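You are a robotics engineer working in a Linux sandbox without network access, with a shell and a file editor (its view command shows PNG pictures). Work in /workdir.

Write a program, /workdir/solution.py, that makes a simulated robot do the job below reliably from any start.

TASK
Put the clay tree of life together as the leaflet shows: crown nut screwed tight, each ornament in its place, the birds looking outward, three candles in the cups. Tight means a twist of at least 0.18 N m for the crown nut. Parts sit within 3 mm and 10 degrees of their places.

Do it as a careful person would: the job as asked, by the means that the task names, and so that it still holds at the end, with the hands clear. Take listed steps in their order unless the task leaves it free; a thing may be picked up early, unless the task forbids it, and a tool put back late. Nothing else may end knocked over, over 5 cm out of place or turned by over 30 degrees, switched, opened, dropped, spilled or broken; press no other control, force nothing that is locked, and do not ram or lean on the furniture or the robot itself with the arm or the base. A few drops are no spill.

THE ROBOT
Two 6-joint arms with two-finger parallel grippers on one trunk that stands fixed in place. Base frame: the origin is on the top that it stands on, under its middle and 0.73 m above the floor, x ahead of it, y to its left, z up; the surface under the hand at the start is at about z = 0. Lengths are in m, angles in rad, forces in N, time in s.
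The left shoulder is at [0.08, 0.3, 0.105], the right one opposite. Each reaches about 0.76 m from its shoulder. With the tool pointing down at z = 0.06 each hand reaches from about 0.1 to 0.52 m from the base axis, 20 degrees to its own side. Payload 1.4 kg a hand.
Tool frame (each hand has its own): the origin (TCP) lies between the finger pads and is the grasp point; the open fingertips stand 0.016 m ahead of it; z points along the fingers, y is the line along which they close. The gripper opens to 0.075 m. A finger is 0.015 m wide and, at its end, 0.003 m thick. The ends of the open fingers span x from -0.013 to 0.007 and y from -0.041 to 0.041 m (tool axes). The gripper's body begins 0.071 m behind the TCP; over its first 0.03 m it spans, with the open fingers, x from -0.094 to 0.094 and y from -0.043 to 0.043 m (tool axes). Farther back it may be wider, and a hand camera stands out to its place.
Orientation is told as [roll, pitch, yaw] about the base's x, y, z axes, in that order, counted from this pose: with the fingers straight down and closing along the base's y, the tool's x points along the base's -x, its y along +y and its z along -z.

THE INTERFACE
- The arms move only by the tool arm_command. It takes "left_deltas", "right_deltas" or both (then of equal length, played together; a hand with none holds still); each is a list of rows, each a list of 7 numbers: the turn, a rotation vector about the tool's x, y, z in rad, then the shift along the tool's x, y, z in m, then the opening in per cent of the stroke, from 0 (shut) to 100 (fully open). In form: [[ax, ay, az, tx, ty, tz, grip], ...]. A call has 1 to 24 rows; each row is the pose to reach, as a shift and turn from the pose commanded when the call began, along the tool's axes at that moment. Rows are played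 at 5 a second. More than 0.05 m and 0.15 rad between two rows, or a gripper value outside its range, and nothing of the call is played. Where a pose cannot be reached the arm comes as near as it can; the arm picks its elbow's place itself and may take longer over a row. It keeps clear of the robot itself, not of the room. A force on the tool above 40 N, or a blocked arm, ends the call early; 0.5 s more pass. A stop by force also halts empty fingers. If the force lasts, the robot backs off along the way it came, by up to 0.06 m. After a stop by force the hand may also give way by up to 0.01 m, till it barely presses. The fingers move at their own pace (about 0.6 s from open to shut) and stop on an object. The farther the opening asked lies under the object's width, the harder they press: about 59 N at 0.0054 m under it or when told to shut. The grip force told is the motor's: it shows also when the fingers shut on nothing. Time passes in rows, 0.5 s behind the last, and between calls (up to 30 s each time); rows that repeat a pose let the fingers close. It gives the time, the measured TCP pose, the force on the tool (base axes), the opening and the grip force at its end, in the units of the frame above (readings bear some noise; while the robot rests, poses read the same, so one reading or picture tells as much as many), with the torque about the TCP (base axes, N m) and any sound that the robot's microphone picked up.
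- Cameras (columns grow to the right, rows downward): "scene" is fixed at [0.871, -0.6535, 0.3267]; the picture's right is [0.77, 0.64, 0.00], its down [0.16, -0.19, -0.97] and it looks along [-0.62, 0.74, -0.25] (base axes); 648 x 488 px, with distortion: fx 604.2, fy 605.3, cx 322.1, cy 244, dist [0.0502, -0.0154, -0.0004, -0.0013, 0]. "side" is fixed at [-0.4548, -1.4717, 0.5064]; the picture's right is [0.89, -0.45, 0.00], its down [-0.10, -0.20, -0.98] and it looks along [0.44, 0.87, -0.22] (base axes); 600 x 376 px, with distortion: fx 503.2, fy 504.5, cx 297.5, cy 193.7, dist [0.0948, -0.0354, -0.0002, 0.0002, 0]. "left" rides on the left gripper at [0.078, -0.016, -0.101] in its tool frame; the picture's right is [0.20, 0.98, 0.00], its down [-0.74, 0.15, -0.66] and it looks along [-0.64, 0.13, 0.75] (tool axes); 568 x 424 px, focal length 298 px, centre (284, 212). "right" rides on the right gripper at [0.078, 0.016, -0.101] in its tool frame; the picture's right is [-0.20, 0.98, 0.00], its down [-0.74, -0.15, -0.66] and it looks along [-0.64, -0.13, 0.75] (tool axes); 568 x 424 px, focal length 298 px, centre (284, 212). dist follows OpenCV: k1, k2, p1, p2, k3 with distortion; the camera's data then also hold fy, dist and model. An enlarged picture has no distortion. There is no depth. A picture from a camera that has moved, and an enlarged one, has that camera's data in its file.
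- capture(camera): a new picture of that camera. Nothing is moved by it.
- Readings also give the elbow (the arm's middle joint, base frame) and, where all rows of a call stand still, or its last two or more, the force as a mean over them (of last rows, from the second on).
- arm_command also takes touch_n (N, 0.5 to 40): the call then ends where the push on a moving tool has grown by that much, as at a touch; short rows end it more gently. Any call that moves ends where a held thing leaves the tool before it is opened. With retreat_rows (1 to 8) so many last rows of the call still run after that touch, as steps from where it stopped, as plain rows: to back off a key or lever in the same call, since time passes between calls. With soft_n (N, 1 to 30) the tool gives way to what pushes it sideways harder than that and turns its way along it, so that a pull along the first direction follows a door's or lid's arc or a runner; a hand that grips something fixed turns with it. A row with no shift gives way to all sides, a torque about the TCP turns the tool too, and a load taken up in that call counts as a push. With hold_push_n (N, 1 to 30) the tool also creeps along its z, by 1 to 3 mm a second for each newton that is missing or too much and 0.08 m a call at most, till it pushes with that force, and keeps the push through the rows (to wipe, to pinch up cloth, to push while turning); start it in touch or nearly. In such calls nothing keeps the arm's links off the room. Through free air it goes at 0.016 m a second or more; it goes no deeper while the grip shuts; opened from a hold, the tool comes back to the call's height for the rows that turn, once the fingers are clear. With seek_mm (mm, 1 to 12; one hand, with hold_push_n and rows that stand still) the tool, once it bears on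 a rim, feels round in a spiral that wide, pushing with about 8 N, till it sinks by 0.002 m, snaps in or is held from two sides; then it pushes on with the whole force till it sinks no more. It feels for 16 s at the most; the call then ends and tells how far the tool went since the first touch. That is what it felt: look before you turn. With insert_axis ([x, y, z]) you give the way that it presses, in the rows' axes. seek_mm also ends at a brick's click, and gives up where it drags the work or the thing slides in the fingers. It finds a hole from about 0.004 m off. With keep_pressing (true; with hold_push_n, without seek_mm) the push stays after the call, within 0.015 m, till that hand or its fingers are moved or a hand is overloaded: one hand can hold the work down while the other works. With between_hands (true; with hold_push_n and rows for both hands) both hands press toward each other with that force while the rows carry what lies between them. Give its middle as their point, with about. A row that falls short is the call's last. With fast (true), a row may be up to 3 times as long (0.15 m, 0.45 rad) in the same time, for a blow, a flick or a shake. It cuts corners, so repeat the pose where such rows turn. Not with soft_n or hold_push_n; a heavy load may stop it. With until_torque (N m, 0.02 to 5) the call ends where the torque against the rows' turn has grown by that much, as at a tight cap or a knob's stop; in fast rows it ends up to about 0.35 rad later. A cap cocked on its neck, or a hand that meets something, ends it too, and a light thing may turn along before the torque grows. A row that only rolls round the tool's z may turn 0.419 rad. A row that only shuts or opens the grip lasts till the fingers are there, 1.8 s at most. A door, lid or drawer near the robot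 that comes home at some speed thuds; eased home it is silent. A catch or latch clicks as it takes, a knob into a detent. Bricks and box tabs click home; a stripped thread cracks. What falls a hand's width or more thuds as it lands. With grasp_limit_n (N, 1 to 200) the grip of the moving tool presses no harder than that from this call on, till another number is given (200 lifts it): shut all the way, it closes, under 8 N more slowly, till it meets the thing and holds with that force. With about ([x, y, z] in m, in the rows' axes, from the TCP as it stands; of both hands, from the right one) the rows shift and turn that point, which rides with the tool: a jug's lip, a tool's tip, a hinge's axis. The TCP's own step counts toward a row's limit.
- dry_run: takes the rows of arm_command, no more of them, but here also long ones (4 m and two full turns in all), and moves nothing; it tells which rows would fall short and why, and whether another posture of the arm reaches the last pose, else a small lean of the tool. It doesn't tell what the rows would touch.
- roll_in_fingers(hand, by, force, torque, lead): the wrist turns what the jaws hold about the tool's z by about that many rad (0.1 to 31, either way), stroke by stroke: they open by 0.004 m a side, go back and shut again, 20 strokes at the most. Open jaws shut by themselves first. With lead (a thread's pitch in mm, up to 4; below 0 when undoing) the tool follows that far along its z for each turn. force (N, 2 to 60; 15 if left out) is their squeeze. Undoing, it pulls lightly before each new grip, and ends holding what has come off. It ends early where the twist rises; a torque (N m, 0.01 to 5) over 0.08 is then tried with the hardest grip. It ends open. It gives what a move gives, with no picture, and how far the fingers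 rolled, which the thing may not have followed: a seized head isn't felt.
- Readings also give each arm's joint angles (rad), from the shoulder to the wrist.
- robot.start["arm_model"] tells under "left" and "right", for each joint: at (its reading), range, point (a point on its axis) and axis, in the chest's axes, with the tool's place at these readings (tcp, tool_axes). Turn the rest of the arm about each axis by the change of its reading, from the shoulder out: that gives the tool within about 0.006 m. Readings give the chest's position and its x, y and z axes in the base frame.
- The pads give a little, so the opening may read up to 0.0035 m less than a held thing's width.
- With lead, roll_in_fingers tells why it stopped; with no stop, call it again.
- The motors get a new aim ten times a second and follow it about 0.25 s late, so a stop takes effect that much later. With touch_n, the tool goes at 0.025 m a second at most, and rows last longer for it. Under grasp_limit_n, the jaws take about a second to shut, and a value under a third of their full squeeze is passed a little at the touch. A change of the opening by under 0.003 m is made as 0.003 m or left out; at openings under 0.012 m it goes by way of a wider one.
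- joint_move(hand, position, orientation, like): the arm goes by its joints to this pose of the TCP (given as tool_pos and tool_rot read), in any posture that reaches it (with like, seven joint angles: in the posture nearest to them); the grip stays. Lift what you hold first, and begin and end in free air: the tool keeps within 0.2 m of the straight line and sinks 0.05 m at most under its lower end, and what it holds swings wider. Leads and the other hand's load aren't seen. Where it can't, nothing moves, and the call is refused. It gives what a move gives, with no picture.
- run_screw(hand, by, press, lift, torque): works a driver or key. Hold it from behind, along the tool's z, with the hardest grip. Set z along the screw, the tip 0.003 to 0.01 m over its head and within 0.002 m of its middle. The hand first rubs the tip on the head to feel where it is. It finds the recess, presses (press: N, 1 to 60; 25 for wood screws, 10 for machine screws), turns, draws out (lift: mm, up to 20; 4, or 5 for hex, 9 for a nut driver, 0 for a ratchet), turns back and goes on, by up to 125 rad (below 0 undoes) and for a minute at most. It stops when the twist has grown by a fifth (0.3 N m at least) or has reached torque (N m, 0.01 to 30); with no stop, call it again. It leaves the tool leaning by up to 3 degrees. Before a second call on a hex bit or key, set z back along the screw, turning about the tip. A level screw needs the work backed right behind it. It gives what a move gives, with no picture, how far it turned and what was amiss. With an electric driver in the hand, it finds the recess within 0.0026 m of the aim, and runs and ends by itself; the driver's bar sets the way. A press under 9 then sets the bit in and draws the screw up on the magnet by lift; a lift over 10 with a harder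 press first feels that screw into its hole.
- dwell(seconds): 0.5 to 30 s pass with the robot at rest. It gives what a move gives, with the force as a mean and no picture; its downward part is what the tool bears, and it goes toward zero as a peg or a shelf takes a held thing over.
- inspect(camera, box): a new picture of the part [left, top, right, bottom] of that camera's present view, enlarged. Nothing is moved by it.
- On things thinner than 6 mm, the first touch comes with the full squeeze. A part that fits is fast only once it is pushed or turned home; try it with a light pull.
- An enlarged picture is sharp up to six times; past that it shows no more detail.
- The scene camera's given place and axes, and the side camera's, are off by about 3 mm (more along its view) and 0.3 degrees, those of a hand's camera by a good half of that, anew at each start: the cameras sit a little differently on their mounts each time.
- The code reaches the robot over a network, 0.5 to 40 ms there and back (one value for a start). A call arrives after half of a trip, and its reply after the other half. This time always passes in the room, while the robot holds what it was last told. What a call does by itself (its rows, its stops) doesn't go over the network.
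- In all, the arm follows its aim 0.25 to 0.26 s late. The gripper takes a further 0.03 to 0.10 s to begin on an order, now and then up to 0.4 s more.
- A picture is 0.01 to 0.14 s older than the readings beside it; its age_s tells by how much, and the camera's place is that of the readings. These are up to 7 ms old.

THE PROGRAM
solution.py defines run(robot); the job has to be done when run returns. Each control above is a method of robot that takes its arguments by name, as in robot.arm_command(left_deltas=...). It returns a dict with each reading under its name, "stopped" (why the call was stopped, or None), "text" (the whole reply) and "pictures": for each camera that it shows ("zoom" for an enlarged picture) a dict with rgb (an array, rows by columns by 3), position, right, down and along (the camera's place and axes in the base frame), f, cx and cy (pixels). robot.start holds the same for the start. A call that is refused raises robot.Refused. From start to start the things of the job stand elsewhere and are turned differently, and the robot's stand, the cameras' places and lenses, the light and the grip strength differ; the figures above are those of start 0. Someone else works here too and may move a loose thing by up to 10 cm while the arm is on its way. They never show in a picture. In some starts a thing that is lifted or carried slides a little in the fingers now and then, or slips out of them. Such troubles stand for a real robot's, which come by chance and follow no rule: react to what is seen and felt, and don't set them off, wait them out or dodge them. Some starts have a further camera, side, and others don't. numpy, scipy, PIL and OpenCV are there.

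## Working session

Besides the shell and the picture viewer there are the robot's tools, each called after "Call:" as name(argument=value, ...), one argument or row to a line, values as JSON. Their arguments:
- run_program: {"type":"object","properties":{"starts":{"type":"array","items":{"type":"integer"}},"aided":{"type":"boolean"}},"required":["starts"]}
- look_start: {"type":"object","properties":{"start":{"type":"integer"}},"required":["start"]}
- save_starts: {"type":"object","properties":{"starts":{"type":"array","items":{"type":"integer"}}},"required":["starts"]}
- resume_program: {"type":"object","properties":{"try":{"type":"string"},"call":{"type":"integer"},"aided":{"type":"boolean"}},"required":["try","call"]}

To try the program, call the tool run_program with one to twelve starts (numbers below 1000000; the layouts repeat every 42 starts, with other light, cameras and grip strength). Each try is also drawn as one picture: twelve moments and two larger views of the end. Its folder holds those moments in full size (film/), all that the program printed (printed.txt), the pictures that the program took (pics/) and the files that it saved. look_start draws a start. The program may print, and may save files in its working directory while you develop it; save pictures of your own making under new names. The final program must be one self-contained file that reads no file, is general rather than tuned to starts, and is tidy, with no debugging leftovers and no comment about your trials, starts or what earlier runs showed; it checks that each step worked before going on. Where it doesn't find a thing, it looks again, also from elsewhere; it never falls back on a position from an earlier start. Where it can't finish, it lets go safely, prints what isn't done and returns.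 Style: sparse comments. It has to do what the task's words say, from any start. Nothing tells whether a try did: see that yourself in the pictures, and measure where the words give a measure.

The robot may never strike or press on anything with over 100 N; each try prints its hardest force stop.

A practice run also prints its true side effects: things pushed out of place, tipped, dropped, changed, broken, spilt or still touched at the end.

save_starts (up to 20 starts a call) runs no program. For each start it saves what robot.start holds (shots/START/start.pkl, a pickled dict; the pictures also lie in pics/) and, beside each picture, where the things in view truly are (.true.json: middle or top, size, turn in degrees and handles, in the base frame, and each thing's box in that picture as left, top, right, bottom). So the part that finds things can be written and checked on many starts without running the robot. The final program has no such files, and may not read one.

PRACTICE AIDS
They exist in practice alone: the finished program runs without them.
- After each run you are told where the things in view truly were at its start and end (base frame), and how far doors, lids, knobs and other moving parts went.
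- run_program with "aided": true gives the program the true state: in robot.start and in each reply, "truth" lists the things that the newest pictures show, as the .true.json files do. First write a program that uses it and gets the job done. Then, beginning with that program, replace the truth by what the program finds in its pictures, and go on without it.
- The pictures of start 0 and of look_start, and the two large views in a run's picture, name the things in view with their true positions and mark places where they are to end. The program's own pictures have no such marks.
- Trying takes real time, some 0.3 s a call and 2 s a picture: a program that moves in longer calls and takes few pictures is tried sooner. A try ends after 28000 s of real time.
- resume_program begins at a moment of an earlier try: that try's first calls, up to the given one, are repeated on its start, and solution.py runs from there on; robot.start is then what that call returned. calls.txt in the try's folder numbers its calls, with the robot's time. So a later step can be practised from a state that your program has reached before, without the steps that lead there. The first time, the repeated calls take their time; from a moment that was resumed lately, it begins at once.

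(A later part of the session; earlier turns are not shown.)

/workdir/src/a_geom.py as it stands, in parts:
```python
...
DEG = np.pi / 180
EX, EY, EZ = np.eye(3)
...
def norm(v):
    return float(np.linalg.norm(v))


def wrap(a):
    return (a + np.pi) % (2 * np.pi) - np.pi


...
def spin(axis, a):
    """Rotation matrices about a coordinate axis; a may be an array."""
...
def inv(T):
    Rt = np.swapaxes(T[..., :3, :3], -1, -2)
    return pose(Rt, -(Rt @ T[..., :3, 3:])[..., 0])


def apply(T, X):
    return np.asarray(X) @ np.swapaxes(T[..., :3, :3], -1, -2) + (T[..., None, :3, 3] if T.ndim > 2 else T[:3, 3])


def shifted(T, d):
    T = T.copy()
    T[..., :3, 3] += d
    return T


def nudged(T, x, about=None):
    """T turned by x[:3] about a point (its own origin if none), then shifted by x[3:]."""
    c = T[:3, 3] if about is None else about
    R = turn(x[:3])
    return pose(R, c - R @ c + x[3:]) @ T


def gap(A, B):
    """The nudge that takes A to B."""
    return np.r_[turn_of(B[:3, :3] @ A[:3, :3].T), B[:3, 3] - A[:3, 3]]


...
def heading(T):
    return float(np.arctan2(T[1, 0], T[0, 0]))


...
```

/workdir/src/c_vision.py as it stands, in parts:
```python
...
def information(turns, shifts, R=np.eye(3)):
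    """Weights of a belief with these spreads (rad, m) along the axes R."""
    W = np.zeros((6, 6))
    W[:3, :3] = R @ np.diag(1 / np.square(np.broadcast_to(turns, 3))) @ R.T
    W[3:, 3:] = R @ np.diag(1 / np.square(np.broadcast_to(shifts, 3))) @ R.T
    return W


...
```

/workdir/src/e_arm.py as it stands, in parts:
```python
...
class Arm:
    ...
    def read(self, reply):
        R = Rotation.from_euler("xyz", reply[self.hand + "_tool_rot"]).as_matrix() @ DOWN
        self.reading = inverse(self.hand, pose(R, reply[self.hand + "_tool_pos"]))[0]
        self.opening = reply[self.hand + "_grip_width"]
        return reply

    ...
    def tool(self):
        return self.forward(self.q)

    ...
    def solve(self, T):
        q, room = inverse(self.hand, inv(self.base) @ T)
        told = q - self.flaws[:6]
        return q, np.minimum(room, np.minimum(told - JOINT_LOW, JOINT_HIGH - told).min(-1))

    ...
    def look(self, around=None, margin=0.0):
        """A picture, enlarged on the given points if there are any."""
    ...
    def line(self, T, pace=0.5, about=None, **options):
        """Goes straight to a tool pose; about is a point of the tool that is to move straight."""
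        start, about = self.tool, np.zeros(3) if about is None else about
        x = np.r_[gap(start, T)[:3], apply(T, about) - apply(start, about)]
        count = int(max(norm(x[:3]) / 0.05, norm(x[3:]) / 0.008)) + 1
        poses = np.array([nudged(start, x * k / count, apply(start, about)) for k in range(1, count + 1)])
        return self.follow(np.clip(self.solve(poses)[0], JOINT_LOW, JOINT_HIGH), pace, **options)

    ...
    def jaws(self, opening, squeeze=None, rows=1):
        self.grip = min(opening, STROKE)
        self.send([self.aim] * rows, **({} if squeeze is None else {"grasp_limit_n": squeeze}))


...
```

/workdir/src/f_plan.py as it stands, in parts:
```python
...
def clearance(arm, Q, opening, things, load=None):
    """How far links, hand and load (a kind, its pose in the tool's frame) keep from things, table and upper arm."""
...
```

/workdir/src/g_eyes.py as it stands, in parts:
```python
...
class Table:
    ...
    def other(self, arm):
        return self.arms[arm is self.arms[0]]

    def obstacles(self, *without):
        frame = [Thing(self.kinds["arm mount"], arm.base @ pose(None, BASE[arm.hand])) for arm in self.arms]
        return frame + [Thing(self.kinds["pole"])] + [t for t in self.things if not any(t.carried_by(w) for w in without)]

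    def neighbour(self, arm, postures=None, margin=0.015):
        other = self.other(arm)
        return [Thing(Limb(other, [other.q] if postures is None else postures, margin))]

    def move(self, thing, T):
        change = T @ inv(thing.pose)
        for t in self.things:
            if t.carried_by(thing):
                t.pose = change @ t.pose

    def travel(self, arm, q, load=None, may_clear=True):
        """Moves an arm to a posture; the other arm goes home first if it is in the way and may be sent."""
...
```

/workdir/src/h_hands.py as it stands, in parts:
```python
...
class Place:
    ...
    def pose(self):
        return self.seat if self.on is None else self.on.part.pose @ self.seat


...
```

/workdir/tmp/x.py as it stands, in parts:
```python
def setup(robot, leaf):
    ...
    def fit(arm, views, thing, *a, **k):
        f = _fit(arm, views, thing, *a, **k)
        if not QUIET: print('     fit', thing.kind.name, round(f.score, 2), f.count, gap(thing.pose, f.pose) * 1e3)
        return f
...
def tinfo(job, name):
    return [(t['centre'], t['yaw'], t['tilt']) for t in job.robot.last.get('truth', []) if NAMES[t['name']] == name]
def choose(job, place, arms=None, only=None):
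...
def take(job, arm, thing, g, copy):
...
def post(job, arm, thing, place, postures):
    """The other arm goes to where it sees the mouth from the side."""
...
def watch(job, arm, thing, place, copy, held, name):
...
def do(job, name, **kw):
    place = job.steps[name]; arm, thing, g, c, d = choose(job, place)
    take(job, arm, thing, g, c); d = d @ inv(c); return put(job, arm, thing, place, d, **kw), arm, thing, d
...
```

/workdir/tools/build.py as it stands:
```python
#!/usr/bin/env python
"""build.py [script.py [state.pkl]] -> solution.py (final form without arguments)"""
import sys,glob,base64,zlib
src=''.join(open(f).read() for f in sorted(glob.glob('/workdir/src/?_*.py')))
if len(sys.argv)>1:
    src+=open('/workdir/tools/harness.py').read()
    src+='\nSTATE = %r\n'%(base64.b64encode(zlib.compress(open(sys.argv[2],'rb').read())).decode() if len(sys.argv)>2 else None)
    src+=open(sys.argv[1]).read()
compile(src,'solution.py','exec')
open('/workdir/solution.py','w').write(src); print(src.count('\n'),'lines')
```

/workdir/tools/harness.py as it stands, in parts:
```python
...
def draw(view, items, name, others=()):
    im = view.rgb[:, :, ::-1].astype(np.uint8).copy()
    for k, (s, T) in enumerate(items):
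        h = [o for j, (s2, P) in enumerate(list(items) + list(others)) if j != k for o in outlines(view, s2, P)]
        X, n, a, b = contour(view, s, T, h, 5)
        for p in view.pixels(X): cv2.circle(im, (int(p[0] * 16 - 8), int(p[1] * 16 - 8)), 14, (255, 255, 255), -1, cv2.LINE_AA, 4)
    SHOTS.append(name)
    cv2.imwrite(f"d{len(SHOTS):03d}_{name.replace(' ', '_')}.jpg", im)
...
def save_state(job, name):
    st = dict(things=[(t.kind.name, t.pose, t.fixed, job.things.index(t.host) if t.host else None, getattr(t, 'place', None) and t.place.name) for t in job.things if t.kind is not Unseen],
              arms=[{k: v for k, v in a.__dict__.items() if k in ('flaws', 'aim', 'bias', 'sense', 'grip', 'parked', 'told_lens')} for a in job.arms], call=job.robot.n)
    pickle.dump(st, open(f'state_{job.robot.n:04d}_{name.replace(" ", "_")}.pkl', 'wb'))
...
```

View /workdir/tmp/m1.png

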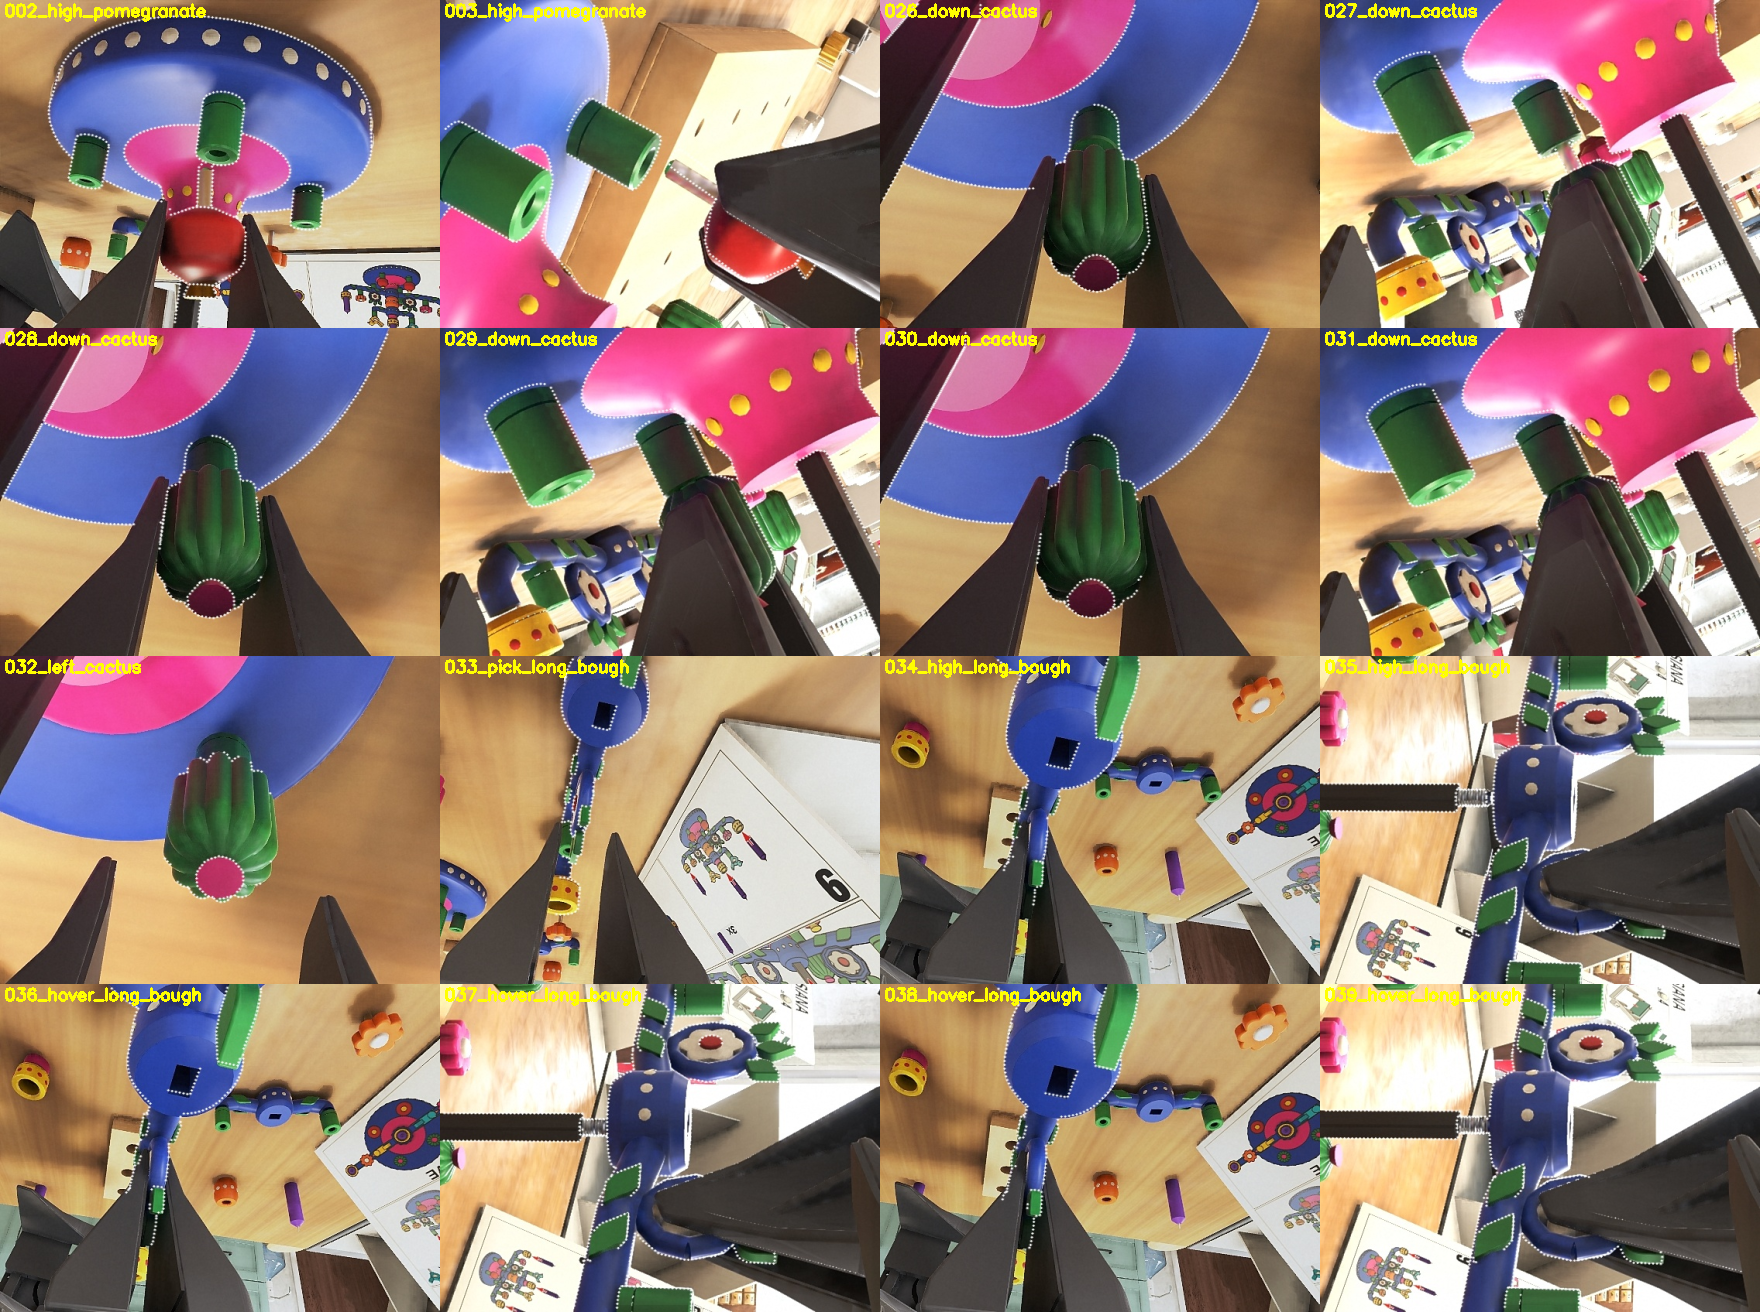

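```bash
cd /workdir && tail -3 runs/015_start35/calls.txt; head -3 runs/015_start35/calls.txt; cat > tmp/x2.py <<'EOF'
QUIET = True
def run(robot):
    job = setup(robot, (0.53, 0.04))
    for n in ('bead', 'short bough'):
        if not do(job, n)[0]: return
    place = job.steps['crown nut']; arm, thing, g, c, d = choose(job, place)
    take(job, arm, thing, g, c); d = d @ inv(c)
    held = inv(arm.tool) @ thing.pose; goal = place.pose @ d
    job.travel(arm, arm.solve(shifted(goal, place.rise * EZ) @ inv(held))[0], thing)
    post(job, arm, thing, place, [arm.q, arm.solve(goal @ inv(held))[0]])
    held, goal = watch(job, arm, thing, place, d, held, 'high')
    arm.jaws(0)
    save_state(job, 'nut high')
EOF
cat tmp/xlib.py tmp/x2.py > tmp/x.py; python tools/build.py tmp/x.py runs/015_start35/state_0137_long_bough.pkl
```

```text
135 178.0 s arm_command
136 178.0 s inspect
137 178.8 s arm_command
1 1.3 s capture
2 1.3 s capture
3 2.5 s joint_move
1312 lines
```

Call:
resume_program(
  try="015_start35",
  call=137,
  aided=true,
)

```text
start 35: the program ran to its end; ended at 271 s after 79 calls; force stops 0; side effects: tl cup is still touched; picture: runs/016_start35/film.png
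truly, at the start (base frame, m): tree foot middle [0.307, 0.025, 0.075], turned -89.0 degrees; long bough middle [0.475, 0.262, 0.031], turned -95.0 degrees; trunk bead middle [0.459, -0.274, 0.018], turned -9.0 degrees; short bough middle [0.439, -0.109, 0.021], turned -166.0 degrees; clay cactus middle [0.135, 0.194, 0.026], turned -169.0 degrees; clay pomegranate middle [0.268, 0.424, 0.02], turned -46.0 degrees; clay flower middle [0.465, -0.015, 0.016], turned -59.0 degrees; clay bird middle [0.34, 0.454, 0.007], turned -121.0 degrees; clay bird middle [0.153, 0.317, 0.007], turned -143.0 degrees; clay flower middle [0.38, 0.209, 0.016], turned -171.0 degrees; clay cactus middle [0.4, 0.344, 0.026], turned 34.0 degrees; clay pomegranate middle [0.172, 0.336, 0.02], turned -19.0 degrees; purple candle middle [0.553, -0.252, 0.034], turned 141.0 degrees; purple candle middle [0.185, 0.048, 0.034], turned -27.0 degrees; purple candle middle [0.174, -0.383, 0.034], turned 48.0 degrees; crown nut middle [0.2, -0.13, 0.017], turned -4.0 degrees
truly, at the end (base frame, m): tree foot middle [0.307, 0.025, 0.075], turned -89.0 degrees; long bough middle [0.308, 0.024, 0.081], turned -90.0 degrees; trunk bead middle [0.307, 0.024, 0.094], turned 44.0 degrees; short bough middle [0.307, 0.024, 0.133], turned 91.0 degrees; clay cactus middle [0.348, 0.061, 0.047], turned -166.0 degrees; clay pomegranate middle [0.266, 0.06, 0.041], turned -90.0 degrees; clay flower middle [0.465, -0.015, 0.016], turned -59.0 degrees; clay bird middle [0.34, 0.454, 0.007], turned -121.0 degrees; clay bird middle [0.153, 0.317, 0.007], turned -143.0 degrees; clay flower middle [0.38, 0.209, 0.016], turned -171.0 degrees; clay cactus middle [0.4, 0.344, 0.026], turned 34.0 degrees; clay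 pomegranate middle [0.172, 0.336, 0.02], turned -19.0 degrees; purple candle middle [0.553, -0.252, 0.034], turned 141.0 degrees; purple candle middle [0.185, 0.048, 0.034], turned -27.0 degrees; purple candle middle [0.174, -0.383, 0.034], turned 48.0 degrees; crown nut middle [0.307, 0.024, 0.178], turned 12.0 degrees
2 -0.3 -1.   0.4] 25.4 194.9
   lifted [1.2 3.4 1.7 1.5 0.9 1.6] 0.0322 [1.8, 1.0, -0.5] [-1.1 -5.2  8.  -6.6  1.7  0.9]
   post 31 cross 0.93 far 0.26 elev 13
   high part-goal [35.9 20.1  0.4 -1.7 -0.3 78.1] F [1.7, 2.0, 0.1] w 0.0322 t 204.3
   ctl [ 1.  -2.   1.5  0.5  0.2  1.2]
   hover part-goal [11.3  4.2 -7.8  1.5 -0.5 76.7] F [-1.2, -1.2, -1.4] w 0.0322 t 205.8
   ctl [ 1.5  4.4  2.6  0.4 -0.9  0.4]
   hover part-goal [-12.8  -6.8  10.6   0.5  -1.   75.1] F [1.2, -0.3, 0.4] w 0.0322 t 206.9
   ctl [-5.9 -3.8 -0.   0.4 -0.6 -2.1]
   hover part-goal [ 4.1 12.6 -4.  -0.4  0.  71.5] F [1.1, 1.8, 1.2] w 0.0322 t 208.2
   down 67 [-1.3  3.5  1.5 -1.1  0.7 -0.2] None
   down part-goal [38.9 39.4 -5.8 -0.7  0.7 65.9] F [1.7, 2.7, 0.1] w 0.0322 t 209.5
   down 52 [-1.3  3.5  1.5 -1.5 -0.  -1.1] None
   down part-goal [-4.6 -6.4 20.1 -0.8  0.1 50.2] F [1.3, 2.9, 0.0] w 0.0322 t 211.4
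   down -1 [-2.4 -1.2 -2.  -0.3 -1.7  0.8] None
   down part-goal [-2.  -5.5  0.1 -0.2 -2.3 -1.2] F [0.9, 1.1, 6.6] w 0.0322 t 213.7
   truth [([0.307, 0.024, 0.094], 44.0, 0)] foot [([0.307, 0.025, 0.075], -89.0, 0)] t 217.2
short bough cost 2.19 left 21 tilt 40
   at grasp [ 1.3 -0.8  2.7  1.   1.7  2.2]
   closed 0.0328 0.0332 [ 3.1 -1.5  3.8  0.3  0.8 -1.2] 36.9 229.9
   lifted [-0.3  1.1  1.1  0.4  2.1  0.8] 0.0328 [-2.3, 3.8, -1.5] [ 0.8  6.6 -9.7  2.9  0.7  0.3]
   post 111 cross 0.93 far 0.24 elev 13
   high part-goal [-3.4  8.1  6.6 -0.4 -0.6 41.8] F [0.6, -0.8, 0.0] w 0.0328 t 241.0
   ctl [-0.2  0.4 -8.9 -0.2  0.3  0.2]
   hover part-goal [ 12.    1.1 -11.7  -0.3   0.1  38.5] F [2.1, -1.0, -1.1] w 0.0328 t 242.2
   down 31 [ 0.8 -3.4 -0.9  1.  -0.8  0.5] None
   down part-goal [-2.2 -2.8 -0.8  0.8 -1.  31.3] F [1.0, -0.2, 0.4] w 0.0328 t 243.7
   down 16 [ 4.6 -0.4 -0.6 -0.2 -0.1 -0.1] None
   down part-goal [ 9.7  8.1 -6.  -0.1 -0.2 14.8] F [1.6, -0.4, 1.1] w 0.0328 t 245.3
   down -1 [ 2.5 -1.3  1.2 -0.  -0.3  1.1] None
   down part-goal [-9.1 16.7 -7.9 -0.6 -2.2 -0.2] F [1.0, -0.2, 1.0] w 0.0328 t 246.9
   truth [([0.307, 0.024, 0.133], 91.0, 0)] foot [([0.307, 0.025, 0.075], -89.0, 0)] t 250.4
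crown nut cost 0.71 left 16 tilt 20
   at grasp [ 0.8  3.7  0.7 -0.1  0.4  2.9]
   closed 0.0291 0.03 [ 3.1 -0.4  2.4  0.1  0.8 -0.6] 26.1 262.0
   lifted [ 2.1 -3.1  1.3  1.2 -0.5  0.3] 0.0291 [-0.1, 0.8, -0.6] [ 4.  -0.7  2.5 -5.1 -0.3 -1.1]
   post 70 cross 0.98 far 0.26 elev 10
   high part-goal [ 34.9  54.2 -29.1  -2.1   0.   22. ] F [-0.9, 1.0, -0.4] w 0.0291 t 270.5
```

```bash
cd /workdir && ls runs/016_start35/*.pkl; cat > tmp/x2.py <<'EOF'
QUIET = True
def rot(T, a, c): return nudged(T, np.r_[0, 0, a, 0, 0, 0], c)
def span(job, arm, T, c, thing):
    A = np.arange(-40, 41) * 5 * DEG
    Q, room = arm.solve(np.array([rot(T, a, c) for a in A]))
    ok = (room > 0.05) & (clearance(arm, Q, 0.045, job.obstacles(thing) + job.neighbour(arm)) > 0.004)
    lo = hi = 40
    while lo > 0 and ok[lo - 1]: lo -= 1
    while hi < 80 and ok[hi + 1]: hi += 1
    return A[lo], A[hi]
def rep(job, arm, tag):
    r = arm.reply; h = arm.hand
    print('  ', tag, 'F', r[h + '_ft_force'], 'T', r[h + '_wrist_torque'], 'z', round(arm.tool[2, 3] * 1e3, 1), r['stopped'], [l for l in r['text'].split('\n') if 'sound' in l or 'hear' in l])
def run(robot):
    job = setup(robot, (0.53, 0.04))
    place = job.steps['crown nut']; thing = next(t for t in job.things if t.kind.name == 'crown nut')
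    arm = min(job.arms, key=lambda a: norm(a.tool[:3, 3] - thing.centre))
    held = inv(arm.tool) @ thing.pose; c = place.pose[:3, 3]
    lo, hi = span(job, arm, arm.tool, c, thing); print('span', lo / DEG, hi / DEG)
    arm.line(rot(arm.tool, hi, c), 0.6, held[:3, 3]); job.move(thing, arm.tool @ held)
    copy = pose(spin(2, heading(thing.pose) - heading(place.pose)))
    held, goal = watch(job, arm, thing, place, copy, held, 'high')
    for k in range(4):
        T = shifted(goal, (place.depth + 0.003) * EZ) @ inv(held); arm.line(T, 0.3, held[:3, 3])
        held, goal = watch(job, arm, thing, place, copy, held, 'hover')
        if norm(gap(goal, thing.pose)[3:5]) < 0.0007: break
    for z in (0.008, 0.006, 0.004):
        T = shifted(goal, z * EZ) @ inv(held); arm.line(T, 0.25, held[:3, 3], free=False); e = gap(T @ held, arm.tool @ held); print('   down', round(z * 1e3), e * 1e3); rep(job, arm, '')
        watch(job, arm, thing, place, copy, held, 'down')
        if e[5] > 0.002: break
    for k in range(4):
        T = rot(T, (lo - hi) / 4, c)
        arm.line(T, 0.5, held[:3, 3], free=False); print('   turn', gap(T @ held, arm.tool @ held) * 1e3); rep(job, arm, '')
        watch(job, arm, thing, place, copy, held, 'turn')
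    arm.jaws(0.045); watch(job, arm, thing, place, copy, held, 'open'); arm.jaws(0.045); print(tinfo(job, 'crown nut'), tinfo(job, 'short bough'), tinfo(job, 'foot'))
    save_state(job, 'stroke1')
EOF
cat tmp/xlib.py tmp/x2.py > tmp/x.py; python tools/build.py tmp/x.py runs/016_start35/state_*nut_high.pkl
cat > tools/quiet.txt <<'EOF'
EOF
```

```text
runs/016_start35/state_0175_bead.pkl
runs/016_start35/state_0204_short_bough.pkl
runs/016_start35/state_0216_nut_high.pkl
1335 lines
```

Call:
resume_program(
  try="016_start35",
  call=216,
  aided=true,
)

```text
start 35: the program ran to its end; ended at 296 s after 33 calls; force stops 0; side effects: none; picture: runs/017_start35/film.png
truly, at the start (base frame, m): tree foot middle [0.307, 0.025, 0.075], turned -89.0 degrees; long bough middle [0.475, 0.262, 0.031], turned -95.0 degrees; trunk bead middle [0.459, -0.274, 0.018], turned -9.0 degrees; short bough middle [0.439, -0.109, 0.021], turned -166.0 degrees; clay cactus middle [0.135, 0.194, 0.026], turned -169.0 degrees; clay pomegranate middle [0.268, 0.424, 0.02], turned -46.0 degrees; clay flower middle [0.465, -0.015, 0.016], turned -59.0 degrees; clay bird middle [0.34, 0.454, 0.007], turned -121.0 degrees; clay bird middle [0.153, 0.317, 0.007], turned -143.0 degrees; clay flower middle [0.38, 0.209, 0.016], turned -171.0 degrees; clay cactus middle [0.4, 0.344, 0.026], turned 34.0 degrees; clay pomegranate middle [0.172, 0.336, 0.02], turned -19.0 degrees; purple candle middle [0.553, -0.252, 0.034], turned 141.0 degrees; purple candle middle [0.185, 0.048, 0.034], turned -27.0 degrees; purple candle middle [0.174, -0.383, 0.034], turned 48.0 degrees; crown nut middle [0.2, -0.13, 0.017], turned -4.0 degrees
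truly, at the end (base frame, m): tree foot middle [0.307, 0.025, 0.075], turned -89.0 degrees; long bough middle [0.308, 0.024, 0.081], turned -90.0 degrees; trunk bead middle [0.307, 0.024, 0.094], turned 44.0 degrees; short bough middle [0.307, 0.024, 0.133], turned 91.0 degrees; clay cactus middle [0.348, 0.061, 0.047], turned -166.0 degrees; clay pomegranate middle [0.266, 0.06, 0.041], turned -90.0 degrees; clay flower middle [0.465, -0.015, 0.016], turned -59.0 degrees; clay bird middle [0.34, 0.454, 0.007], turned -121.0 degrees; clay bird middle [0.153, 0.317, 0.007], turned -143.0 degrees; clay flower middle [0.38, 0.209, 0.016], turned -171.0 degrees; clay cactus middle [0.4, 0.344, 0.026], turned 34.0 degrees; clay pomegranate middle [0.172, 0.336, 0.02], turned -19.0 degrees; purple candle middle [0.553, -0.252, 0.034], turned 141.0 degrees; purple candle middle [0.185, 0.048, 0.034], turned -27.0 degrees; purple candle middle [0.174, -0.383, 0.034], turned 48.0 degrees; crown nut middle [0.307, 0.025, 0.161], turned -53.0 degrees
span -65.0 59.99999999999999
   high part-goal [-37.4  33.6  13.3  -0.8   2.7  20.1] F [-1.3, 0.8, -1.5] w 0.0291 t 276.7
   hover part-goal [ 28.7 -24.3   6.5  -0.1  -0.1  13. ] F [0.0, 1.6, -0.9] w 0.0291 t 278.2
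   down 8 [ 2.  -2.4  5.9  0.3  1.2  0.1]
    F [0.6, -1.2, 0.2] T [0.0, 0.0, 0.02] z 172.4 None []
   down part-goal [  9.  -43.8  16.2   0.9   0.5   7.2] F [0.6, -1.2, 0.2] w 0.0291 t 279.8
   down 6 [ 1.8 -1.5  4.9  0.1  0.9  1. ]
    F [2.3, -1.1, 0.6] T [0.0, 0.03, 0.04] z 171.3 None []
   down part-goal [ 7.7 17.7 -2.  -1.2  0.9  5.9] F [2.3, -1.1, 0.6] w 0.0291 t 280.9
   down 4 [-0.7 -3.3  4.  -0.3  0.9  1.8]
    F [0.8, -1.6, 4.4] T [0.22, 0.08, 0.01] z 170.2 None []
   down part-goal [-13.3  23.9  42.7  -1.4   0.7   5. ] F [0.8, -1.6, 4.4] w 0.0291 t 282.0
   turn [ 2.8 -5.9 20.4  0.4  1.6  1.8]
    F [0.8, -0.3, 3.7] T [-0.1, 0.05, 0.04] z 170.2 None []
   turn part-goal [   3.6 -105.9 -526.4    4.     1.1    5. ] F [0.8, -0.3, 3.7] w 0.0291 t 285.1
   turn [ 0.7 -6.8 17.5  1.1  1.5  1.5]
    F [2.2, -1.1, 2.8] T [0.03, 0.09, 0.07] z 169.8 None []
   turn part-goal [    4.3    -5.7 -1073.4     1.1     1.5     5.5] F [2.2, -1.1, 2.8] w 0.0291 t 288.2
   turn [-0.6 -5.9 19.2  1.1  0.5  1.3]
    F [-0.5, 1.1, -3.1] T [-0.06, 0.05, 0.02] z 169.7 None []
   turn part-goal [    4.4    -5.  -1617.1     1.1     0.5     5.3] F [-0.5, 1.1, -3.1] w 0.0291 t 291.3
   turn [ 2.9 -8.6 20.   2.3  0.   0.9]
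    F [-0.1, 0.8, 2.0] T [0.15, 0.22, 0.02] z 169.3 None []
   turn part-goal [   11.     -1.8 -2161.6     2.3     0.      4.9] F [-0.1, 0.8, 2.0] w 0.0291 t 294.4
   open part-goal [    8.      6.8 -2169.6     1.      0.5     3.6] F [-2.5, 0.4, -0.5] w 0.0451 t 295.5
[([0.307, 0.025, 0.161], -53.0, 0)] [([0.307, 0.024, 0.133], 91.0, 0)] [([0.307, 0.025, 0.075], -89.0, 0)]
```

```bash
cd /workdir && ls runs/017_start35/*.pkl; python - <<'EOF'
s=open('/workdir/tmp/x2.py').read()
s=s[:s.index("    held = inv(arm.tool) @ thing.pose; c = place")]+'''    held = inv(arm.tool) @ thing.pose; c = place.pose[:3, 3]
    thing.pose = pose(spin(2, heading(thing.pose)), [c[0], c[1], thing.pose[2, 3]])
    T0 = thing.pose @ inv(held)
    lo, hi = span(job, arm, T0, c, thing); print('span', lo / DEG, hi / DEG)
    dz = 0
    for k in range(14):
        arm.line(shifted(rot(T0, hi, c), dz * EZ), 1.0, held[:3, 3])
        arm.jaws(0, 12); rep(job, arm, 'shut')
        for a in ((hi + lo) / 2, lo):
            T = shifted(rot(T0, a, c), (dz - 0.001) * EZ); arm.line(T, 1.0, held[:3, 3], free=False); rep(job, arm, str(gap(T @ held, arm.tool @ held) * 1e3))
        arm.jaws(0.045)
        view = job.other(arm).look(apply(thing.pose, thing.kind.points), 0.03); f = job.fit(arm, [view], thing, information(0.01, [0.002, 0.002, 0.004])); draw(view, [(thing.kind.shape, f.pose)], 'stroke')
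        dz = f.pose[2, 3] - thing.pose[2, 3]
        arm.jaws(0.045); print(k, round(f.pose[2, 3] * 1e3, 1), tinfo(job, 'crown nut'), tinfo(job, 'short bough')[0][1], tinfo(job, 'foot'), job.robot.t)
        save_state(job, 'stroke')
        if k and abs(wrap((tinfo(job, 'crown nut')[0][1] - before - tinfo(job, 'foot')[0][1]) * DEG)) < 0.1: break
        before = tinfo(job, 'crown nut')[0][1] - tinfo(job, 'foot')[0][1]
'''
open('/workdir/tmp/x2.py','w').write(s)
EOF
cat tmp/xlib.py tmp/x2.py > tmp/x.py; python tools/build.py tmp/x.py runs/017_start35/state_*stroke1.pkl
```

```text
runs/017_start35/state_0249_stroke1.pkl
1333 lines
```

Call:
resume_program(
  try="017_start35",
  call=249,
  aided=true,
)

```text
start 35: the program crashed; ended at 307 s after 5 calls; force stops 0; side effects: none; picture: runs/018_start35/film.png
truly, at the start (base frame, m): tree foot middle [0.307, 0.025, 0.075], turned -89.0 degrees; long bough middle [0.475, 0.262, 0.031], turned -95.0 degrees; trunk bead middle [0.459, -0.274, 0.018], turned -9.0 degrees; short bough middle [0.439, -0.109, 0.021], turned -166.0 degrees; clay cactus middle [0.135, 0.194, 0.026], turned -169.0 degrees; clay pomegranate middle [0.268, 0.424, 0.02], turned -46.0 degrees; clay flower middle [0.465, -0.015, 0.016], turned -59.0 degrees; clay bird middle [0.34, 0.454, 0.007], turned -121.0 degrees; clay bird middle [0.153, 0.317, 0.007], turned -143.0 degrees; clay flower middle [0.38, 0.209, 0.016], turned -171.0 degrees; clay cactus middle [0.4, 0.344, 0.026], turned 34.0 degrees; clay pomegranate middle [0.172, 0.336, 0.02], turned -19.0 degrees; purple candle middle [0.553, -0.252, 0.034], turned 141.0 degrees; purple candle middle [0.185, 0.048, 0.034], turned -27.0 degrees; purple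 candle middle [0.174, -0.383, 0.034], turned 48.0 degrees; crown nut middle [0.2, -0.13, 0.017], turned -4.0 degrees
truly, at the end (base frame, m): tree foot middle [0.307, 0.025, 0.075], turned -89.0 degrees; long bough middle [0.308, 0.024, 0.081], turned -90.0 degrees; trunk bead middle [0.307, 0.024, 0.094], turned 44.0 degrees; short bough middle [0.307, 0.024, 0.133], turned 91.0 degrees; clay cactus middle [0.348, 0.061, 0.047], turned -166.0 degrees; clay pomegranate middle [0.266, 0.06, 0.041], turned -90.0 degrees; clay flower middle [0.465, -0.015, 0.016], turned -59.0 degrees; clay bird middle [0.34, 0.454, 0.007], turned -121.0 degrees; clay bird middle [0.153, 0.317, 0.007], turned -143.0 degrees; clay flower middle [0.38, 0.209, 0.016], turned -171.0 degrees; clay cactus middle [0.4, 0.344, 0.026], turned 34.0 degrees; clay pomegranate middle [0.172, 0.336, 0.02], turned -19.0 degrees; purple candle middle [0.553, -0.252, 0.034], turned 141.0 degrees; purple candle middle [0.185, 0.048, 0.034], turned -27.0 degrees; purple candle middle [0.174, -0.383, 0.034], turned 48.0 degrees; crown nut middle [0.307, 0.025, 0.161], turned -53.0 degrees
span 0.0 0.0
   shut F [-0.4, 0.9, -0.8] T [-0.03, 0.01, 0.04] z 200.2 None []
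Traceback (most recent call last):
  File "solution.py", line 1326, in run
    T = shifted(rot(T0, a, c), (dz - 0.001) * EZ); arm.line(T, 1.0, held[:3, 3], free=False); rep(job, arm, str(gap(T @ held, arm.tool @ held) * 1e3))
                                                                                                                ~~~^^^^^^^^^^^^^^^^^^^^^^^^^^^
  File "solution.py", line 88, in gap
    return np.r_[turn_of(B[:3, :3] @ A[:3, :3].T), B[:3, 3] - A[:3, 3]]
                 ~~~~~~~^^^^^^^^^^^^^^^^^^^^^^^^^
  File "solution.py", line 39, in turn_of
    return Rotation.from_matrix(R).as_rotvec()
           ~~~~~~~~~~~~~~~~~~~~^^^
  File "scipy/spatial/transform/_rotation.pyx", line 1143, in scipy.spatial.transform._rotation.Rotation.from_matrix
ValueError: Non-positive determinant (left-handed or null coordinate frame) in rotation matrix 0: [[ 1.9e+32 -1.7e+31 -7.0e+24]
 [-1.8e+31  1.6e+30  6.6e+23]
 [-1.8e+29  1.7e+28  6.7e+21]].
```

```bash
cd /workdir && cat runs/018_start35/printed.txt | cut -c1-140 | head -70
```

```text
span 0.0 0.0
   shut F [-0.4, 0.9, -0.8] T [-0.03, 0.01, 0.04] z 200.2 None []
Traceback (most recent call last):
  File "solution.py", line 1326, in run
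    T = shifted(rot(T0, a, c), (dz - 0.001) * EZ); arm.line(T, 1.0, held[:3, 3], free=False); rep(job, arm, str(gap(T @ held, arm.tool @ hel
                                                                                                                ~~~^^^^^^^^^^^^^^^^^^^^^^^^^
  File "solution.py", line 88, in gap
    return np.r_[turn_of(B[:3, :3] @ A[:3, :3].T), B[:3, 3] - A[:3, 3]]
                 ~~~~~~~^^^^^^^^^^^^^^^^^^^^^^^^^
  File "solution.py", line 39, in turn_of
    return Rotation.from_matrix(R).as_rotvec()
           ~~~~~~~~~~~~~~~~~~~~^^^
  File "scipy/spatial/transform/_rotation.pyx", line 1143, in scipy.spatial.transform._rotation.Rotation.from_matrix
ValueError: Non-positive determinant (left-handed or null coordinate frame) in rotation matrix 0: [[ 1.9e+32 -1.7e+31 -7.0e+24]
 [-1.8e+31  1.6e+30  6.6e+23]
 [-1.8e+29  1.7e+28  6.7e+21]].
```

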